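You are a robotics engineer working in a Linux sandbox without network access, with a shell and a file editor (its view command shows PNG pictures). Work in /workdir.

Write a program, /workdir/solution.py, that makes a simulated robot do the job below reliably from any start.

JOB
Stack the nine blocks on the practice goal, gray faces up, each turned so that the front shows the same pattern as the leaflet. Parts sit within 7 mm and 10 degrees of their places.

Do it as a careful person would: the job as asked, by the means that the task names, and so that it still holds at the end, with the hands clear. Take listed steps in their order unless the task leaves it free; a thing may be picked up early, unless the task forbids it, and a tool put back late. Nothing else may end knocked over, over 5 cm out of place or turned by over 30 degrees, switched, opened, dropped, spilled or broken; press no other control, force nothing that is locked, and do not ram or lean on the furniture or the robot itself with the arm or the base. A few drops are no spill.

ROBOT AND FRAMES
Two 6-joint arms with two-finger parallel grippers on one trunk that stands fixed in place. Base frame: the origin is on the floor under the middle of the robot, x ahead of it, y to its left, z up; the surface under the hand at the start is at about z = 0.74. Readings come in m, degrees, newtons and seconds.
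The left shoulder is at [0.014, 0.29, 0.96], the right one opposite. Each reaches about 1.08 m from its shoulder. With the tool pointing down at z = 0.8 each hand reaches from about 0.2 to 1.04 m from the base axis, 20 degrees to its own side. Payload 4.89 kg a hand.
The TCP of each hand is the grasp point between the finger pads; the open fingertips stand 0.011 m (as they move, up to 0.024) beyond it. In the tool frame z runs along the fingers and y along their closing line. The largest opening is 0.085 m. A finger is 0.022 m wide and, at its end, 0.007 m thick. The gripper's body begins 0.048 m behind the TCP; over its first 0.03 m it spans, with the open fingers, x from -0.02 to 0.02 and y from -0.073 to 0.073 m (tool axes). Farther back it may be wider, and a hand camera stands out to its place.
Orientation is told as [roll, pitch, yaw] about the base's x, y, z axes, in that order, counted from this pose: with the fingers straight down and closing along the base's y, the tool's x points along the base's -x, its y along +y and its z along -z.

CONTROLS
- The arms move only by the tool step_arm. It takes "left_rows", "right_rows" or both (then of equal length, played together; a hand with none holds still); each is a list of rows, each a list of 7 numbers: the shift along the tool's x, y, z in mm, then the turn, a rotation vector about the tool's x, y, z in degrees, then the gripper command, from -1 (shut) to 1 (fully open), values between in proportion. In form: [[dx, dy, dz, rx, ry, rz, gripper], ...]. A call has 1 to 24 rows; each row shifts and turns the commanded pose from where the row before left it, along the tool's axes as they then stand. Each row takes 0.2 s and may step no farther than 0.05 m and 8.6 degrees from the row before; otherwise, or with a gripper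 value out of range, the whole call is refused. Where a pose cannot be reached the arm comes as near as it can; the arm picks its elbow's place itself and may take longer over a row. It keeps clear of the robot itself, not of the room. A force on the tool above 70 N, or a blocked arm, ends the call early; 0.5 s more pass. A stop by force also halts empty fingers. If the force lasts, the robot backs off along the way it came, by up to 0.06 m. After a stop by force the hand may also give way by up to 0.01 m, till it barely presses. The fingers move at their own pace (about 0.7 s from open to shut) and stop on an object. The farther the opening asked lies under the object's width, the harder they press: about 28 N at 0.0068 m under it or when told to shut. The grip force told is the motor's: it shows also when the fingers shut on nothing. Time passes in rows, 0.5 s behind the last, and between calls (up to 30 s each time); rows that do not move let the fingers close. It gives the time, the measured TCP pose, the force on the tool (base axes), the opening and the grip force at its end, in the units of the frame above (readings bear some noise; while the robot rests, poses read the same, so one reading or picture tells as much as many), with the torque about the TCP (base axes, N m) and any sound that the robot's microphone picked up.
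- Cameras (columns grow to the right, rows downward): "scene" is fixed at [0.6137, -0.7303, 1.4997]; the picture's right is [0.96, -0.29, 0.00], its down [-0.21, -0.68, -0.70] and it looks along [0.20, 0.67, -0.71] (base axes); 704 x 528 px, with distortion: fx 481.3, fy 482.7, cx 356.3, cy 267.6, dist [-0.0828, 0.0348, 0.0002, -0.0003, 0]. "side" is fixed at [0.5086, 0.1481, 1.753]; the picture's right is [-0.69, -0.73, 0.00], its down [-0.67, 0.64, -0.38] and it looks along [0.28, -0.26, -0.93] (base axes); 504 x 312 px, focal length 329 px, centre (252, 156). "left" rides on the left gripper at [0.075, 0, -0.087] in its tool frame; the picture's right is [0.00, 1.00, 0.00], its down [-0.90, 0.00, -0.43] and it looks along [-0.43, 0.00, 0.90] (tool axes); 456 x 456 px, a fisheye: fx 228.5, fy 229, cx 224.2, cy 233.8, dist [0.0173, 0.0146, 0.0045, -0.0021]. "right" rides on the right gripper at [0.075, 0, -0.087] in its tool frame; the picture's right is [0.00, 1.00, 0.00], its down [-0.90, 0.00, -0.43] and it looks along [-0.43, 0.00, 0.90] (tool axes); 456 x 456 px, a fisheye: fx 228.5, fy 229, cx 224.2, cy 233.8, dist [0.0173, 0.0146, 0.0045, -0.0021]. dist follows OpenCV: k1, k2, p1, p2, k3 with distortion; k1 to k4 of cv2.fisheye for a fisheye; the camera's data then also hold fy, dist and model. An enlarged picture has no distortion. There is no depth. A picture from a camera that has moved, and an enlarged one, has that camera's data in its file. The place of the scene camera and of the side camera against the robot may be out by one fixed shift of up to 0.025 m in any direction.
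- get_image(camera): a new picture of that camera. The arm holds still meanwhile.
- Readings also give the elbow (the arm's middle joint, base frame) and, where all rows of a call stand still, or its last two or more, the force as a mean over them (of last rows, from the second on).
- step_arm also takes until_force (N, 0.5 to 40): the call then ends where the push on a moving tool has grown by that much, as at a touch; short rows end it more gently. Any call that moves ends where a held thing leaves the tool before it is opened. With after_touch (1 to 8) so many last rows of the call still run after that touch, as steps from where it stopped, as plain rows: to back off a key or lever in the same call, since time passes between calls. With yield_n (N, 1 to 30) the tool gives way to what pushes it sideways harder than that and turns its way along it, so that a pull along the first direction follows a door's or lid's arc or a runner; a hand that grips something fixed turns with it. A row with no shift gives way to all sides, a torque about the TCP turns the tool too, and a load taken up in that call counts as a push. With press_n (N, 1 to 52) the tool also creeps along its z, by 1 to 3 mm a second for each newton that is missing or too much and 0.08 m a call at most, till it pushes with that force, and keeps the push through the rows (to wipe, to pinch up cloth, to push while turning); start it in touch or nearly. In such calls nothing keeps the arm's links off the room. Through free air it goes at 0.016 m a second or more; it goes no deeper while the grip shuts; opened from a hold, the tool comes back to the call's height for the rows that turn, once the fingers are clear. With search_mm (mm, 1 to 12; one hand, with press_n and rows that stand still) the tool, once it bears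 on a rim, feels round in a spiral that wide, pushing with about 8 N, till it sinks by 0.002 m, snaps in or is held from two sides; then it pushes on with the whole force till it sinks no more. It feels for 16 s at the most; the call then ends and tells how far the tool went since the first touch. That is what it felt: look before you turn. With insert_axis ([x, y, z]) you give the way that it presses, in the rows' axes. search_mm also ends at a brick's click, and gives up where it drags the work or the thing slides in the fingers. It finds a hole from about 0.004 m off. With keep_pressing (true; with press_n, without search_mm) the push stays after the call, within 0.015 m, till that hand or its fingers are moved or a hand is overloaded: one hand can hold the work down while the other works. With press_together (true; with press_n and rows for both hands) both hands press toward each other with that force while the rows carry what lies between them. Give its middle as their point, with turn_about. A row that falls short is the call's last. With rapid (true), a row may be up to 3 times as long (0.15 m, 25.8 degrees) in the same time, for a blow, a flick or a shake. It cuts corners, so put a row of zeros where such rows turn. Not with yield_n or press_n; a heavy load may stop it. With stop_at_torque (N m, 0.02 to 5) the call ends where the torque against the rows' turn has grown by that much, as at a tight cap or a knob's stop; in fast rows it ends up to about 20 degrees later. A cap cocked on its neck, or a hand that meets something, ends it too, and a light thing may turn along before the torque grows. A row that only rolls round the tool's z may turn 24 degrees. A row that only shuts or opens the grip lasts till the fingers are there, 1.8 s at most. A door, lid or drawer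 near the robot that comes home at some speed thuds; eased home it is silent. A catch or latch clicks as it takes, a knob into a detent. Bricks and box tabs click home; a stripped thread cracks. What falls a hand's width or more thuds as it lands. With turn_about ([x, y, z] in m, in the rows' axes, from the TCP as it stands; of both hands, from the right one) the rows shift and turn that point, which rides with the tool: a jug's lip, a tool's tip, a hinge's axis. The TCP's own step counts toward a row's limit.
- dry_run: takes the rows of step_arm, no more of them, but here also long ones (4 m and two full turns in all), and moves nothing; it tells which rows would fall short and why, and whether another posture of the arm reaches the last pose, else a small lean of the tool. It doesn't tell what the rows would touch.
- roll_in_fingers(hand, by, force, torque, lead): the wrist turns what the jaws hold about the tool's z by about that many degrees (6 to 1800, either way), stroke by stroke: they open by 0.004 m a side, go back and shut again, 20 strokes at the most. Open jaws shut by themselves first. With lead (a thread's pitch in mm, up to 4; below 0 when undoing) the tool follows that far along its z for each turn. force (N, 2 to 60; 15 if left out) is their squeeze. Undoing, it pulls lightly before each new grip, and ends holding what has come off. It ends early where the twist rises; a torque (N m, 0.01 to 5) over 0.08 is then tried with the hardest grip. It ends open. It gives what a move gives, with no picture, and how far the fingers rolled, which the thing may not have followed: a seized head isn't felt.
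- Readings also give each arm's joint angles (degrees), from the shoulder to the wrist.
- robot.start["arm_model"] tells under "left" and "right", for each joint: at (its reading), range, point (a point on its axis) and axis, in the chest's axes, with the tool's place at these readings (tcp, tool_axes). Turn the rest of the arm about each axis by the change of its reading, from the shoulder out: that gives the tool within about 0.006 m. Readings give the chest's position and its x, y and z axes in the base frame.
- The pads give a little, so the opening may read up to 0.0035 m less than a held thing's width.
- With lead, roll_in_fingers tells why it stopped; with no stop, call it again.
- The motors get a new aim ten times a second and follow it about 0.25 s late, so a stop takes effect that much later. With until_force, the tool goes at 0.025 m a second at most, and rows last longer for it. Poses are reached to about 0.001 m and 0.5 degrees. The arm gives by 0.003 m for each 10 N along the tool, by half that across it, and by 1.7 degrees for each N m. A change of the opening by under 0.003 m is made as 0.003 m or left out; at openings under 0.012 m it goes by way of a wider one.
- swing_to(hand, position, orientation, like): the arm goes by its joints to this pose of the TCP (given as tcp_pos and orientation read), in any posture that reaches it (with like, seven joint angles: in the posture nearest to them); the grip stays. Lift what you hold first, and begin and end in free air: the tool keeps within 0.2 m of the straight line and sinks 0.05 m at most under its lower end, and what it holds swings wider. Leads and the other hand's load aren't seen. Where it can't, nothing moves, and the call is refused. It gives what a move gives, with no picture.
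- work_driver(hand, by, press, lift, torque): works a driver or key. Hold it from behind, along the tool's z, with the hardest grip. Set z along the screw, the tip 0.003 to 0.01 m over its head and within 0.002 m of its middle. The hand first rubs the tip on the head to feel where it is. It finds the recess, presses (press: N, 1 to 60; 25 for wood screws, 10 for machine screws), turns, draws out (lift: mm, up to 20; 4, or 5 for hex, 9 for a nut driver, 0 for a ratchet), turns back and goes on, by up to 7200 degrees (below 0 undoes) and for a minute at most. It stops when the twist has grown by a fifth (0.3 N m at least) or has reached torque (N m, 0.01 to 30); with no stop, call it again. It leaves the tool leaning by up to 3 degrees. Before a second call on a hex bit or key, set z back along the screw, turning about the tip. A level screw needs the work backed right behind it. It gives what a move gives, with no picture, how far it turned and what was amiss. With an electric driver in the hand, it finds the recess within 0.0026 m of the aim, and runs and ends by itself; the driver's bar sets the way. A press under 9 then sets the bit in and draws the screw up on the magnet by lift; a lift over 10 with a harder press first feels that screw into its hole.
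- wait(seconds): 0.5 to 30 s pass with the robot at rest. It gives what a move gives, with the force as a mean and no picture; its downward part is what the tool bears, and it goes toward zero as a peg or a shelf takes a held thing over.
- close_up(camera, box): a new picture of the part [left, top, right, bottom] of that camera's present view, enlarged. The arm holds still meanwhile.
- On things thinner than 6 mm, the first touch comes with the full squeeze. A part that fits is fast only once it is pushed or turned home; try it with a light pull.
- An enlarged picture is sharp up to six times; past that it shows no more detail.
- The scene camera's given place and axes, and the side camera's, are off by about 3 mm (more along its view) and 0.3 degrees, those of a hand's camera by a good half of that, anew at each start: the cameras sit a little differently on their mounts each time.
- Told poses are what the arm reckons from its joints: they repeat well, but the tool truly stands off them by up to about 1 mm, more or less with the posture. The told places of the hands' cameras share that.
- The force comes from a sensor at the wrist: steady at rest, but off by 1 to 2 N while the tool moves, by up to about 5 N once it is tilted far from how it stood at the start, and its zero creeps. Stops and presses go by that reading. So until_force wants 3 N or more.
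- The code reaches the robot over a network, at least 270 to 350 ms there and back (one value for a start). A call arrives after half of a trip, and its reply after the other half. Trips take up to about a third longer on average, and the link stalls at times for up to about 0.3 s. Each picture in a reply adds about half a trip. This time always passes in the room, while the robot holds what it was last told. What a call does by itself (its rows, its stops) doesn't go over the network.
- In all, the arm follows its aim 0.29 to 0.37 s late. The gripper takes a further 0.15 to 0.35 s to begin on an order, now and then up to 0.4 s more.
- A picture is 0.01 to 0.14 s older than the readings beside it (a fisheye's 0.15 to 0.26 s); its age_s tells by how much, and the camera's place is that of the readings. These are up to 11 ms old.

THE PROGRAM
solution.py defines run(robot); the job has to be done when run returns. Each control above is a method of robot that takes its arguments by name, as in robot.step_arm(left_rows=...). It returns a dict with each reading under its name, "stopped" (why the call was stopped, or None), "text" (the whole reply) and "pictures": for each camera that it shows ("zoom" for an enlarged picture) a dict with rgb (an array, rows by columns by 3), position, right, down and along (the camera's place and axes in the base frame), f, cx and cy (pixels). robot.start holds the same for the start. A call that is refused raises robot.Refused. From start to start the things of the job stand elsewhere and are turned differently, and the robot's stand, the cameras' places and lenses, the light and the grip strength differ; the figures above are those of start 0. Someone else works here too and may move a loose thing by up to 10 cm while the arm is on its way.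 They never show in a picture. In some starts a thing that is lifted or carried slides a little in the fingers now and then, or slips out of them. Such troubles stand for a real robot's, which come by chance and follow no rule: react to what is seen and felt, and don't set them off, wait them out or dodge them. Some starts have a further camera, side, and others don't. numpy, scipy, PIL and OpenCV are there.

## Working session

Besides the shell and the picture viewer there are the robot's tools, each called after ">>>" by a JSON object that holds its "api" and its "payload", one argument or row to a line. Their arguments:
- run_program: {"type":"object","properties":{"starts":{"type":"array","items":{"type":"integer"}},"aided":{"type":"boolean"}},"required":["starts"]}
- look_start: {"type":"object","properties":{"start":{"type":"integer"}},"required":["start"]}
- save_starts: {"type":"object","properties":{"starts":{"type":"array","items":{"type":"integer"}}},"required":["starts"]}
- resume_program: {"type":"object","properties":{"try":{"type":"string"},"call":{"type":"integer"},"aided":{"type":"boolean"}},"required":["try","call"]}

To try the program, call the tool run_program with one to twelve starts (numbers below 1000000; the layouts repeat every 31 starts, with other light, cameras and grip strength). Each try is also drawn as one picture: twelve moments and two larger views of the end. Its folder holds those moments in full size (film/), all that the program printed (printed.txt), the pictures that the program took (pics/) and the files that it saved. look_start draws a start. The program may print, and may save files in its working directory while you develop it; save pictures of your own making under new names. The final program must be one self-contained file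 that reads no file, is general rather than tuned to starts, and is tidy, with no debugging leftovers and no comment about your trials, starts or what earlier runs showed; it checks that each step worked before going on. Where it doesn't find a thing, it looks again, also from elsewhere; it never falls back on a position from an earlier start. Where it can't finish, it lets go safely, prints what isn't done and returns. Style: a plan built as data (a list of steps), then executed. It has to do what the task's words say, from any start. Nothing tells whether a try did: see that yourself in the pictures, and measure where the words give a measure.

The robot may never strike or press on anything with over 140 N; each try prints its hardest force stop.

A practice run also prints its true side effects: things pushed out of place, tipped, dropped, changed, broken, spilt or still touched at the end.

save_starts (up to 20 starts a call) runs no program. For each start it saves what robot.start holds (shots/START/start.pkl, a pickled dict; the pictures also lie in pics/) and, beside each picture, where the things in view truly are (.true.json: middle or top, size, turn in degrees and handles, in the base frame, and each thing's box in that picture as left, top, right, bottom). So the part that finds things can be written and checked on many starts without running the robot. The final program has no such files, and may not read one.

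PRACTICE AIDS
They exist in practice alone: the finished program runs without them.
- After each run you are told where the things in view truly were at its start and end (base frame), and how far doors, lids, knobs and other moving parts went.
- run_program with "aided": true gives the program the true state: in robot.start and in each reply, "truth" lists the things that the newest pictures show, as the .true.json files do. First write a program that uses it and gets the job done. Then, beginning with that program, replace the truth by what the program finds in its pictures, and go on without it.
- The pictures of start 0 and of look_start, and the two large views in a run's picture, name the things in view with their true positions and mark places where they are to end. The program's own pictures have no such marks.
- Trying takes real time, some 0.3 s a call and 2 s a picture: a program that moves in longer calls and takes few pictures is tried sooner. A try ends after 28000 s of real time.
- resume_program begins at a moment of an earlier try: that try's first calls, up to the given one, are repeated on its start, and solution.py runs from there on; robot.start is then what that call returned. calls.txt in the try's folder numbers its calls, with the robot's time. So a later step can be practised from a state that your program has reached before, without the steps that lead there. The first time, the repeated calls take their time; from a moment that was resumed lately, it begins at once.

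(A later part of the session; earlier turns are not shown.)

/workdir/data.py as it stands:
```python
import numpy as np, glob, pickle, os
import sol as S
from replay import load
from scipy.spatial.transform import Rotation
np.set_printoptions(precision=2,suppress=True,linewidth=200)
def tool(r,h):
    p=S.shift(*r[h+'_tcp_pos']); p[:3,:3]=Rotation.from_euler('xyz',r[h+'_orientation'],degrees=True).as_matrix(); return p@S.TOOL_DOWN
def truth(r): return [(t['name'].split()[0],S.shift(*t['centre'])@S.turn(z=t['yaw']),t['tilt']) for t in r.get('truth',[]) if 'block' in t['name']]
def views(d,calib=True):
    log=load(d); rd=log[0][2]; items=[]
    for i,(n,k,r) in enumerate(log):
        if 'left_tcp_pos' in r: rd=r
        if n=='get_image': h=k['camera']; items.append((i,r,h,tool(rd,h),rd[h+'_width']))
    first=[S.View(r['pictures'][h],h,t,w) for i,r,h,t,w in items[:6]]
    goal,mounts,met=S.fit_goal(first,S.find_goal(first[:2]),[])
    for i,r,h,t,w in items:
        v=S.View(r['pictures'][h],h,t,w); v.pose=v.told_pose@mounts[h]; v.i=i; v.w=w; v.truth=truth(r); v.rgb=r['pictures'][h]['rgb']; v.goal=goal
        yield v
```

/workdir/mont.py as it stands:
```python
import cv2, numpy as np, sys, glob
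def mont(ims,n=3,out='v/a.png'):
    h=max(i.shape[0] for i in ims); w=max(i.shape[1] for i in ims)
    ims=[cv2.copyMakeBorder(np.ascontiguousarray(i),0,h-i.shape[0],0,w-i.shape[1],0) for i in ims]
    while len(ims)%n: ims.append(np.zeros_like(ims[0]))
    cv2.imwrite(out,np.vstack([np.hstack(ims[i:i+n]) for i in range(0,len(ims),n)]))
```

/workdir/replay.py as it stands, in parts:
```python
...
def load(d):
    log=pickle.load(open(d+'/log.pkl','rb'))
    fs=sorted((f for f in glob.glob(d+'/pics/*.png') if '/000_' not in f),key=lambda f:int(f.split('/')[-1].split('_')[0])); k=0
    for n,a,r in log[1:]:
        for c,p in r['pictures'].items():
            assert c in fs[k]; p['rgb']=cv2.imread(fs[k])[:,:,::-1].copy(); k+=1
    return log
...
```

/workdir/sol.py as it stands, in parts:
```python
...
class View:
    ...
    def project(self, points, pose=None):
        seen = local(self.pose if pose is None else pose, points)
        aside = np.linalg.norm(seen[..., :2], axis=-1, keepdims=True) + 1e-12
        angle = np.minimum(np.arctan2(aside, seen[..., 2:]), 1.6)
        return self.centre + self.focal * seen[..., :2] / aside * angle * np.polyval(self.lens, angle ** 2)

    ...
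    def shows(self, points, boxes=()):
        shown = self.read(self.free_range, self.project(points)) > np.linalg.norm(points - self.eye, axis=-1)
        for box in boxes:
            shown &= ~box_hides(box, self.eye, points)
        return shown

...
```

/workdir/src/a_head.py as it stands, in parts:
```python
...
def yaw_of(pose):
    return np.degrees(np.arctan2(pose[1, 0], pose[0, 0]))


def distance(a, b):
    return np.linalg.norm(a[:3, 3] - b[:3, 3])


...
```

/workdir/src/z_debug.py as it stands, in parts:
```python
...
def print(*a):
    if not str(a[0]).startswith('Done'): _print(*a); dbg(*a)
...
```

>>> {"api": "run_program", "payload": {
  "starts": [6,7,9,10,12,13],
  "aided": true
}}

```text
start 6: the program ran to its end; ended at 682 s after 273 calls; force stops 0; side effects: none; picture: runs/010_start6/film.png
truly, at the start (base frame, m): black practice block middle [0.723, 0.403, 0.765], turned 15.0 degrees; black practice block middle [0.713, -0.187, 0.765], turned -6.0 degrees; black practice block middle [0.671, -0.347, 0.765], turned -98.0 degrees; black practice block middle [0.88, 0.141, 0.765], turned 159.0 degrees; pink practice block middle [0.848, 0.262, 0.765], turned -156.0 degrees; pink practice block middle [0.639, 0.093, 0.765], turned 11.0 degrees; pink practice block middle [0.94, -0.249, 0.765], turned 143.0 degrees; pink practice block middle [0.777, 0.171, 0.765], turned -115.0 degrees; black practice block middle [0.78, -0.27, 0.765], turned -24.0 degrees
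truly, at the end (base frame, m): black practice block middle [0.815, -0.129, 0.795], turned 90.0 degrees; black practice block middle [0.815, 0.03, 0.795], turned 0.0 degrees; black practice block middle [0.816, -0.05, 0.948], turned 90.0 degrees; black practice block middle [0.815, -0.024, 0.795], turned -180.0 degrees; pink practice block middle [0.815, -0.075, 0.897], turned 180.0 degrees; pink practice block middle [0.815, -0.023, 0.846], turned -90.0 degrees; pink practice block middle [0.815, -0.075, 0.846], turned 90.0 degrees; pink practice block middle [0.815, -0.024, 0.897], turned 0.0 degrees; black practice block middle [0.816, -0.075, 0.795], turned 0.0 degrees
A black block slipped out of the right hand.
A black block slipped out of the right hand.
A black block slipped out of the left hand.
A black block slipped out of the right hand.
goal (814.7,-49.6,770.0 yaw 0.0 tilt 0.0) {'moves': 21, 'gone': 3, 'still_there fail': 2, 'pick fail': 5, 'inject': 4, 'travelfail': 9, 'set_down fail': 4, 'slides': 1} cpu 81

start 7: the program ran to its end; ended at 1615 s after 460 calls; force stops 0; side effects: none; picture: runs/010_start7/film.png
truly, at the start (base frame, m): black practice block middle [0.757, 0.291, 0.765], turned 167.0 degrees; black practice block middle [0.768, -0.273, 0.765], turned 13.0 degrees; black practice block middle [0.711, -0.405, 0.765], turned -67.0 degrees; black practice block middle [0.906, 0.102, 0.765], turned -151.0 degrees; pink practice block middle [0.901, 0.207, 0.765], turned -116.0 degrees; pink practice block middle [0.754, 0.103, 0.765], turned 72.0 degrees; pink practice block middle [0.804, -0.461, 0.765], turned 128.0 degrees; pink practice block middle [0.735, 0.196, 0.765], turned -75.0 degrees; black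 practice block middle [0.93, -0.333, 0.765], turned -23.0 degrees
truly, at the end (base frame, m): black practice block middle [0.729, -0.025, 0.765], turned -77.0 degrees; black practice block middle [0.868, -0.076, 0.795], turned 179.0 degrees; black practice block middle [0.865, -0.02, 0.795], turned 0.0 degrees; black practice block middle [0.864, -0.18, 0.795], turned 180.0 degrees; pink practice block middle [0.863, -0.073, 0.897], turned 0.0 degrees; pink practice block middle [0.786, -0.021, 0.786], turned -79.0 degrees; pink practice block middle [0.864, -0.074, 0.846], turned -90.0 degrees; pink practice block middle [0.865, -0.127, 0.846], turned 90.0 degrees; black practice block middle [0.864, -0.127, 0.795], turned 0.0 degrees
A black block slipped out of the left hand.
A black block slipped out of the left hand.
A black block slipped out of the right hand.
A black block slipped out of the right hand.
A black block slipped out of the left hand.
A black block slipped out of the left hand.
A pink block slipped out of the right hand.
Stopped: the block that has to be moved next can't be found or reached.
Not done: row 3, place +0.5: pink triangle lower left
Not done: row 4, place +0.0: black triangle upper left
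Not done: check the front against the leaflet's pattern
goal (864.1,-100.5,770.0 yaw 0.1 tilt 0.0) {'moves': 23, 'gone': 9, 'still_there fail': 4, 'pick fail': 5, 'travelfail': 5, 'set_down fail': 7, 'inject': 4} cpu 644

start 9: the program ran to its end; ended at 674 s after 263 calls; force stops 0; side effects: none; picture: runs/010_start9/film.png
truly, at the start (base frame, m): black practice block middle [0.694, 0.372, 0.765], turned -58.0 degrees; black practice block middle [0.721, -0.216, 0.765], turned -26.0 degrees; black practice block middle [0.712, -0.375, 0.765], turned 23.0 degrees; black practice block middle [0.85, 0.184, 0.765], turned -153.0 degrees; pink practice block middle [0.833, 0.264, 0.765], turned -90.0 degrees; pink practice block middle [0.661, 0.101, 0.765], turned -172.0 degrees; pink practice block middle [0.876, -0.412, 0.765], turned -22.0 degrees; pink practice block middle [0.705, 0.273, 0.765], turned -132.0 degrees; black practice block middle [0.828, -0.321, 0.765], turned 8.0 degrees
truly, at the end (base frame, m): black practice block middle [0.815, -0.128, 0.795], turned -180.0 degrees; black practice block middle [0.816, -0.077, 0.795], turned -1.0 degrees; black practice block middle [0.815, 0.029, 0.795], turned 0.0 degrees; black practice block middle [0.816, -0.024, 0.795], turned 180.0 degrees; pink practice block middle [0.814, -0.024, 0.897], turned 0.0 degrees; pink practice block middle [0.814, -0.024, 0.846], turned -90.0 degrees; pink practice block middle [0.815, -0.077, 0.846], turned 90.0 degrees; pink practice block middle [0.815, -0.076, 0.897], turned 180.0 degrees; black practice block middle [0.815, -0.05, 0.948], turned 0.0 degrees
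A black block slipped out of the right hand.
A black block slipped out of the left hand.
A black block slipped out of the right hand.
A black block slipped out of the right hand.
A black block slipped out of the right hand.
goal (815.4,-50.5,770.0 yaw -0.1 tilt 0.0) {'moves': 16, 'travelfail': 5, 'set_down fail': 5, 'inject': 4, 'gone': 2, 'slides': 1} cpu 86

start 10: the program ran to its end; ended at 802 s after 312 calls; force stops 0; side effects: none; picture: runs/010_start10/film.png
truly, at the start (base frame, m): black practice block middle [0.86, 0.42, 0.765], turned 67.0 degrees; black practice block middle [0.701, -0.26, 0.765], turned 18.0 degrees; black practice block middle [0.645, -0.379, 0.765], turned 109.0 degrees; black practice block middle [0.818, 0.167, 0.765], turned 103.0 degrees; pink practice block middle [0.863, 0.263, 0.765], turned 160.0 degrees; pink practice block middle [0.688, 0.047, 0.765], turned -55.0 degrees; pink practice block middle [0.982, -0.309, 0.765], turned -19.0 degrees; pink practice block middle [0.724, 0.18, 0.765], turned 144.0 degrees; black practice block middle [0.894, -0.262, 0.765], turned -40.0 degrees
truly, at the end (base frame, m): black practice block middle [0.815, -0.051, 0.948], turned 90.0 degrees; black practice block middle [0.815, -0.024, 0.795], turned 180.0 degrees; black practice block middle [0.815, -0.13, 0.795], turned 90.0 degrees; black practice block middle [0.816, 0.03, 0.795], turned 0.0 degrees; pink practice block middle [0.815, -0.076, 0.897], turned 180.0 degrees; pink practice block middle [0.815, -0.024, 0.846], turned -90.0 degrees; pink practice block middle [0.815, -0.024, 0.897], turned 0.0 degrees; pink practice block middle [0.815, -0.077, 0.846], turned 90.0 degrees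; black practice block middle [0.815, -0.076, 0.795], turned 0.0 degrees
A black block slipped out of the left hand.
A black block slipped out of the left hand.
A black block slipped out of the right hand.
A black block slipped out of the right hand.
A pink block slipped out of the right hand.
goal (814.7,-50.4,770.0 yaw -0.1 tilt 0.0) {'moves': 20, 'gone': 4, 'still_there fail': 2, 'pick fail': 2, 'inject': 4, 'travelfail': 4, 'set_down fail': 5, 'slides': 2} cpu 148

start 12: the program ran to its end; ended at 1032 s after 392 calls; force stops 0; side effects: none; picture: runs/010_start12/film.png
truly, at the start (base frame, m): black practice block middle [0.858, 0.288, 0.765], turned 105.0 degrees; black practice block middle [0.764, -0.352, 0.765], turned 78.0 degrees; black practice block middle [0.7, -0.448, 0.765], turned 81.0 degrees; black practice block middle [0.956, 0.062, 0.765], turned -178.0 degrees; pink practice block middle [0.897, 0.156, 0.765], turned -42.0 degrees; pink practice block middle [0.728, 0.083, 0.765], turned -19.0 degrees; pink practice block middle [0.863, -0.477, 0.765], turned 98.0 degrees; pink practice block middle [0.876, 0.049, 0.765], turned -103.0 degrees; black practice block middle [0.861, -0.399, 0.765], turned 5.0 degrees
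truly, at the end (base frame, m): black practice block middle [0.865, -0.229, 0.795], turned 180.0 degrees; black practice block middle [0.866, -0.126, 0.795], turned 180.0 degrees; black practice block middle [0.867, -0.074, 0.795], turned -2.0 degrees; black practice block middle [0.772, 0.037, 0.765], turned -89.0 degrees; pink practice block middle [0.865, -0.123, 0.897], turned 0.0 degrees; pink practice block middle [0.866, -0.124, 0.846], turned -90.0 degrees; pink practice block middle [0.771, -0.4, 0.765], turned 18.0 degrees; pink practice block middle [0.864, -0.177, 0.846], turned 90.0 degrees; black practice block middle [0.865, -0.177, 0.795], turned 0.0 degrees
A black block slipped out of the right hand.
A black block slipped out of the right hand.
A black block slipped out of the left hand.
A pink block slipped out of the right hand.
Stopped: a block would not come to rest in its place.
Not done: row 3, place +0.5: pink triangle lower left
Not done: row 4, place +0.0: black triangle upper left
Not done: check the front against the leaflet's pattern
goal (864.7,-150.0,770.0 yaw -0.1 tilt 0.0) {'moves': 39, 'inject': 4, 'travelfail': 5, 'set_down fail': 4, 'gone': 25, 'still_there fail': 23, 'pick fail': 24} cpu 307

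start 13: the program ran to its end; ended at 2951 s after 673 calls; force stops 0; side effects: none; picture: runs/010_start13/film.png
truly, at the start (base frame, m): black practice block middle [0.781, 0.417, 0.765], turned -164.0 degrees; black practice block middle [0.678, -0.227, 0.765], turned 81.0 degrees; black practice block middle [0.744, -0.324, 0.765], turned 88.0 degrees; black practice block middle [0.871, 0.176, 0.765], turned 168.0 degrees; pink practice block middle [0.872, 0.253, 0.765], turned -87.0 degrees; pink practice block middle [0.714, 0.186, 0.765], turned -91.0 degrees; pink practice block middle [0.888, -0.331, 0.765], turned -158.0 degrees; pink practice block middle [0.719, 0.263, 0.765], turned 0.0 degrees; black practice block middle [0.774, -0.189, 0.765], turned -30.0 degrees
truly, at the end (base frame, m): black practice block middle [0.813, 0.09, 0.846], turned -177.0 degrees; black practice block middle [0.815, 0.027, 0.795], turned -180.0 degrees; black practice block middle [0.86, -0.156, 0.765], turned 7.0 degrees; black practice block middle [0.812, 0.079, 0.795], turned 0.0 degrees; pink practice block middle [0.872, 0.253, 0.765], turned -87.0 degrees; pink practice block middle [0.714, 0.186, 0.765], turned -91.0 degrees; pink practice block middle [0.888, -0.331, 0.765], turned -158.0 degrees; pink practice block middle [0.719, 0.263, 0.765], turned 0.0 degrees; black practice block middle [0.815, -0.026, 0.795], turned 0.0 degrees
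A black block slipped out of the right hand.
A black block slipped out of the right hand.
A black block slipped out of the left hand.
Stopped: a block would not come to rest in its place.
Not done: row 1, place +1.5: black triangle lower left
Not done: row 2, place -0.5: pink triangle upper right
Not done: row 2, place +0.5: pink triangle upper left
Not done: row 3, place -0.5: pink triangle lower right
Not done: row 3, place +0.5: pink triangle lower left
Not done: row 4, place +0.0: black triangle upper left
Not done: check the front against the leaflet's pattern
goal (815.3,-0.5,770.0 yaw 0.1 tilt 0.0) {'moves': 27, 'set_down fail': 4, 'slides': 1, 'inject': 3, 'travelfail': 3, 'gone': 83, 'still_there fail': 21, 'pick fail': 21} cpu 1454
```

```bash
cd /workdir; ls runs/010_start9/film; cat > t16.py <<'E'
from data import *
import cv2
from mont import mont
ims=[]
for s in (9,6,10):
    n=0
    for v in views(f'runs/010_start{s}'):
        for c,p,t in v.truth:
            if t>170 and 0.13<S.distance(p,v.pose)<0.22 and n<2 and v.shows(p[None,:3,3])[0]:
                print(s,v.i,c,p[:3,3],S.yaw_of(p),t); n+=1
                im=v.rgb[:,:,::-1].copy(); cv2.circle(im,tuple(v.project(p[:3,3]+S.HALF*S.UP).astype(int).tolist()),2,(0,255,0),-1); ims.append(im[::-1,::-1])
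mont(ims,3)
E
python3 t16.py
```

```text
00_0s.png
01_24s.png
02_49s.png
03_88s.png
04_119s.png
05_158s.png
06_201s.png
07_251s.png
08_318s.png
09_447s.png
10_562s.png
11_674s.png
9 244 black [0.63 0.14 0.77] 0.0 180
9 247 black [0.63 0.14 0.77] 0.0 180
6 153 black [ 0.61 -0.16  0.77] 90.0 180
6 155 black [ 0.61 -0.16  0.77] 90.0 180
10 90 black [ 0.59 -0.12  0.77] 157.0 180
10 167 black [ 0.61 -0.22  0.77] 45.0 180
```

View /workdir/v/a.png

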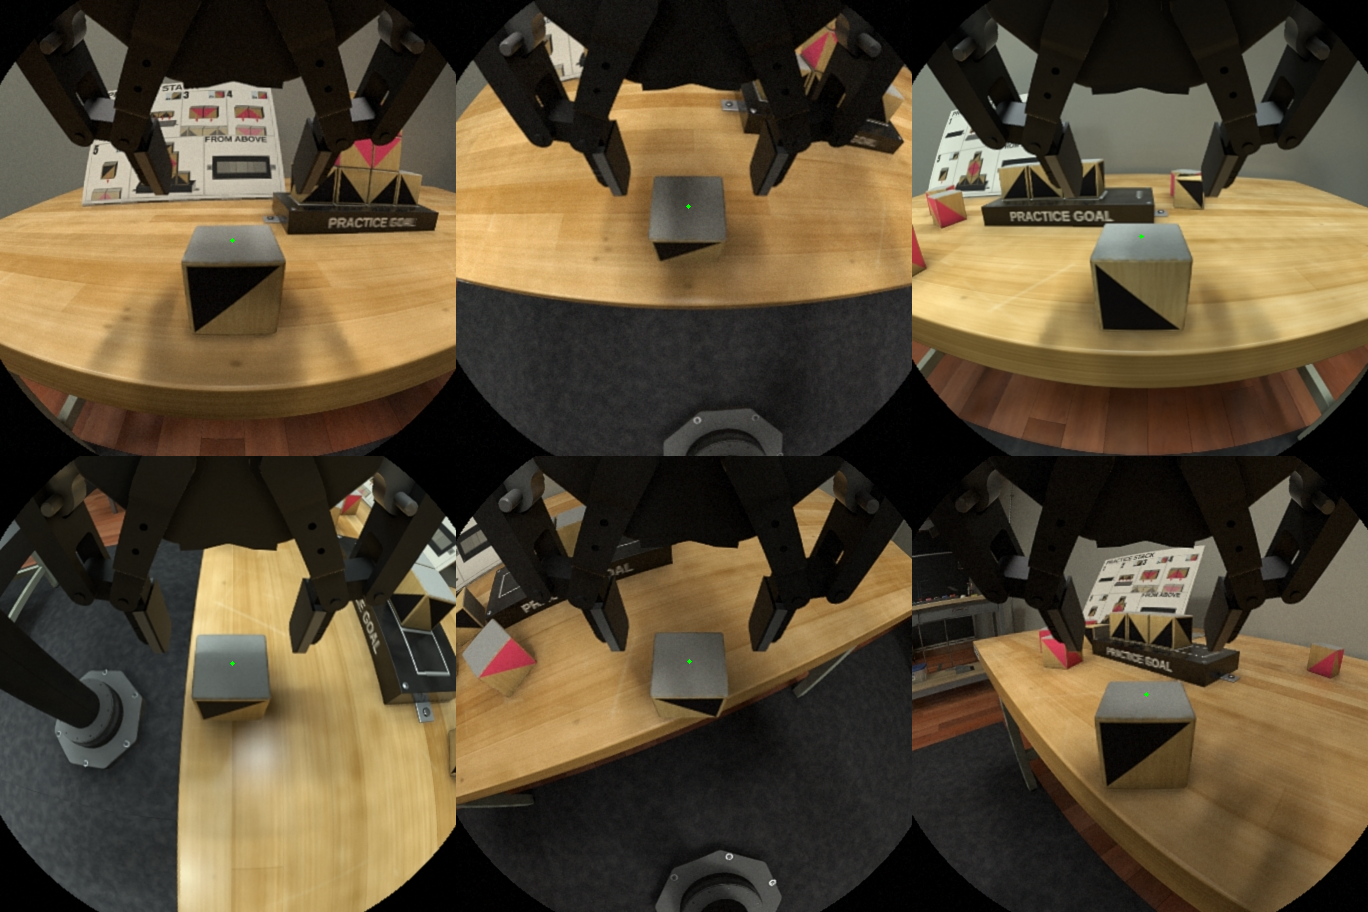

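```bash
cd /workdir && cat > short.sh <<'E'
sed -E 's/([0-9])\.[0-9]([,) ])/\1\2/g; s/ tilt 0\)/)/g; s/tool [-0-9. ]*yaw/tool/; s/\) [-0-9. ]*yaw ([-0-9]+)( tilt [0-9]+)?\)$/) \1\2/; s/  +/ /g' "$@" | cut -c1-170
E
sh short.sh runs/010_start13/dbg.txt | sed -n '10,62p'; echo; sh short.sh runs/010_start12/dbg.txt | grep -A22 "A pink block slipped"; echo;  sh short.sh runs/010_start7/dbg.txt | grep -B4 -A22 "A pink block slipped"
```

```text
[14 38s] MOVE black (678,-227,765 yaw 80) right tool -9) -> (815,25,795 yaw -179) 90
[23 64s] stopped in row 4 (right hand): touch [0.8163, 0.0256, 0.8393] 0.0509 [0, -0, -0.6] 
[23 64s] set_down failed
[26 67s] grasp [ 0. 0. 44.1] change [-0. -0 39.3] 0 q 0 0.92
[33 79s] result [-0. -0 0. ] 0.3
[33 79s] MOVE black (774,-189,765 yaw -30) right tool 59) -> (815,-26,795 yaw 0) 90
[48 108s] result [-0 0 0. ] 0.3
[48 108s] MOVE black (871,175,765 yaw 167) left tool 77) -> (815,78,795 yaw 0) -89
[65 149s] result [0 0 0. ] 0.0
[65 149s] MOVE black (743,-323,765 yaw 87) right tool -2) -> (815,-79,795 yaw -179) 90
[74 174s] INJECTED at [0.7884, -0.1808, 0.854]
[74 174s] travel failed right (788,-180,854 yaw -124) (816,-90,864 yaw -90)
[74 174s] set_down failed
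[74 174s] A black block slipped out of the right hand.
[77 177s] + new black (812,-182,765 yaw -171) False
[81 186s] MOVE black (812,-182,765 yaw -171) right tool 98) -> (815,-79,795 yaw -179) 90
[90 208s] INJECTED at [0.8157, -0.092, 0.8546]
[90 208s] travel failed right (815,-92,854 yaw -90) (816,-91,864 yaw -90)
[90 208s] set_down failed
[90 208s] A black block slipped out of the right hand.
[93 212s] + new black (860,-156,765 yaw -135 tilt 90) True
[93 212s] MOVE black (780,417,765 yaw -164) left tool -74 tilt 15) -> (815,-79,795 yaw -179) -89 tilt 15
[102 241s] INJECTED at [0.8076, 0.0263, 0.9152]
[102 241s] travel failed left (807,26,915 yaw 92 tilt 14) (815,-90,864 yaw 90 tilt 14)
[102 241s] set_down failed
[102 241s] A black block slipped out of the left hand.
[105 244s] - gone black (814,26,795 yaw -179)
[105 244s] - gone black (814,-26,795 yaw 0)
[105 244s] - gone black (815,79,795 yaw 0)
[109 265s] + new black (814,-26,795 yaw -0) True
[112 276s] + new black (896,104,765 yaw -176) False
[118 304s] - gone black (896,104,765 yaw -176)
[118 304s] + new black (800,38,795 yaw -177) True
[121 319s] - gone black (860,-156,765 yaw -135 tilt 90)
[129 359s] MOVE black (800,38,795 yaw -177) right tool 92) -> (815,25,795 yaw -179) 90
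[132 372s] - gone black (800,38,795 yaw -177)
[132 372s] + new black (815,18,795 yaw 0) False
[132 372s] still_there failed
[132 372s] pick failed
[134 381s] - gone black (815,18,795 yaw 0)
[136 393s] + new black (860,-156,765 yaw 8 tilt 90) True
[139 403s] + new black (897,104,765 yaw -176) False
[145 433s] - gone black (897,104,765 yaw -176)
[145 433s] + new black (800,37,795 yaw -177) True
[148 447s] - gone black (860,-156,765 yaw -5 tilt 90)
[156 486s] MOVE black (800,37,795 yaw -177) left tool -87) -> (815,25,795 yaw -179) -89
[159 500s] - gone black (815,-26,795 yaw 0)
[159 500s] - gone black (800,37,795 yaw -177)
[159 500s] still_there failed
[159 500s] pick failed
[163 520s] + new black (859,-156,765 yaw 11 tilt 90) True
[163 520s] + new black (814,-26,795 yaw -0) True
[166 532s] + new black (897,104,765 yaw -176) False

[205 512s] A pink block slipped out of the right hand.
[208 516s] + new pink (876,-369,765 yaw -70 tilt 90) True
[208 516s] MOVE pink (879,52,765 yaw -107) right tool -107 tilt 15) -> (864,-176,846 yaw 89) 89 tilt 15
[224 555s] result [-0 -0 0. ] 0.1
[224 555s] MOVE pink (897,156,765 yaw -42) left tool -42 tilt 30) -> (864,-123,897 yaw -0) -0 tilt 30
[240 594s] result [-0 -0. -0. ] 0.7
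[240 594s] MOVE pink (877,-370,765 yaw -76 tilt 90) right tool 118 tilt 45) -> (770,-400,765 yaw 180) 0 tilt 45
[241 602s] [0.8765, -0.3671, 0.9674] 0.07 [-1, 0, -0.7] [('right hand out of reach, approached as far as the arm can', 'row 21 (row 21: the arm would meet the other arm; 
[241 602s] travel failed right (876,-367,967 yaw -61 tilt 44) (875,-367,832 yaw -61 tilt 45)
[242 602s] pick failed
[242 602s] result [106 30 -0. ] 136.6
[242 602s] MOVE pink (876,-369,765 yaw -77 tilt 90) right tool -63) -> (770,-400,765 yaw -0 tilt 90) -0
[258 638s] result [ 0 0. -0. ] 0.0
[258 638s] MOVE pink (770,-400,765 yaw 21 tilt 90) right tool 0 tilt 45) -> (690,-280,765 yaw -0) 0 tilt 45
[262 648s] - gone pink (770,-400,765 yaw 21 tilt 90)
[262 648s] still_there failed
[264 655s] + new pink (770,-400,765 yaw 167 tilt 90) True
[264 655s] pick failed
[264 655s] MOVE pink (770,-400,765 yaw 167 tilt 90) right tool -0 tilt 45) -> (690,-280,765 yaw -0) 0 tilt 45
[268 665s] - gone pink (770,-400,765 yaw 167 tilt 90)
[268 665s] still_there failed
[270 673s] + new pink (770,-400,765 yaw 168 tilt 90) True
[270 673s] pick failed

[194 448s] MOVE pink (749,103,765 yaw 71) right tool 71) -> (864,-74,846 yaw -89) -89
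[203 473s] INJECTED at [0.8583, -0.0645, 0.9143]
[203 473s] travel failed right (858,-64,914 yaw 97) (863,-72,915 yaw 90)
[203 473s] set_down failed
[203 473s] A pink block slipped out of the right hand.
[206 476s] - gone black (751,-33,765 yaw -87 tilt 90)
[206 476s] + new pink (781,-30,765 yaw -145 tilt 90) True
[208 486s] + new black (734,-23,765 yaw -73 tilt 90) True
[208 486s] MOVE black (873,-21,795 yaw 5) left tool -84 tilt 15) -> (863,-21,795 yaw 0) -89 tilt 15
[211 497s] - gone pink (781,-30,765 yaw -145 tilt 90)
[213 507s] - gone black (734,-23,765 yaw -73 tilt 90)
[224 544s] result [-0 -0 0. ] 0.1
[226 554s] + new black (731,-25,765 yaw -76 tilt 90) True
[248 659s] MOVE black (866,-78,795 yaw 179) right tool 89) -> (864,-74,795 yaw -179) 90
[253 684s] still_there failed
[255 692s] - gone black (863,-19,795 yaw -0)
[255 692s] + new black (867,-75,795 yaw 88) False
[255 692s] pick failed
[257 702s] + new black (863,-19,795 yaw 0) True
[279 810s] MOVE pink (803,-460,765 yaw 127) right tool -52) -> (864,-74,846 yaw -89) 90
[289 850s] - gone black (731,-25,765 yaw -78 tilt 90)
[295 874s] result [-0 -0 -0. ] 0.2
[297 884s] + new black (731,-25,765 yaw -76 tilt 90) True
[343 1109s] MOVE pink (735,194,765 yaw -74) right tool -74 tilt 15) -> (864,-126,846 yaw 90) 90 tilt 15
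[360 1177s] result [ 1. 0 -0. ] 0.1
[408 1404s] MOVE pink (900,205,765 yaw -115) left tool -115 tilt 30) -> (864,-74,897 yaw 0) 0 tilt 30
[418 1444s] + new pink (779,-22,765 yaw -107 tilt 90) True
```

```bash
cd /workdir && grep -h "out of reach" runs/010_*/dbg.txt | cut -c1-420; cat > pv.py <<'E'
from data import *
import cv2,sys
from mont import mont
ims=[]
for d,idx in eval(sys.argv[1]):
    log=load('runs/'+d)
    for i in idx:
        r=log[i][2]; im=list(r['pictures'].values())[0]['rgb'][::-1,::-1,::-1].copy()
        ims.append(cv2.putText(im,f'{d} {i}',(0,450),0,0.5,(255,255,255)))
        print(d,i,[(t['name'][:1],t['centre'],t['yaw'],t['tilt']) for t in r.get('truth',[]) if t['tilt']>1 and 'block' in t['name']])
mont(ims,3)
E
python3 pv.py "(('010_start13',(105,121)),('010_start12',(260,262)),('010_start7',(206,211)))"
```

```text
[241 602s]      [0.8765, -0.3671, 0.9674] 0.07 [-1.6, 0.7, -0.7] [('right hand out of reach, approached as far as the arm can', 'row 21 (row 21: the arm would meet the other arm; short by 0.033 m and 0.0 degrees)')]
010_start13 105 [('b', [0.86, -0.156, 0.765], 7.0, 90)]
010_start13 121 [('b', [0.86, -0.156, 0.765], 7.0, 90)]
010_start12 260 [('b', [0.772, 0.037, 0.765], -89.0, 90), ('p', [0.771, -0.4, 0.765], 18.0, 90)]
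010_start12 262 [('b', [0.772, 0.037, 0.765], -89.0, 90), ('p', [0.771, -0.4, 0.765], 18.0, 90)]
010_start7 206 [('b', [0.735, -0.024, 0.765], -75.0, 90), ('p', [0.795, -0.026, 0.791], -93.0, 113)]
010_start7 211 [('b', [0.735, -0.024, 0.765], -75.0, 90), ('p', [0.795, -0.026, 0.791], -93.0, 113)]
```

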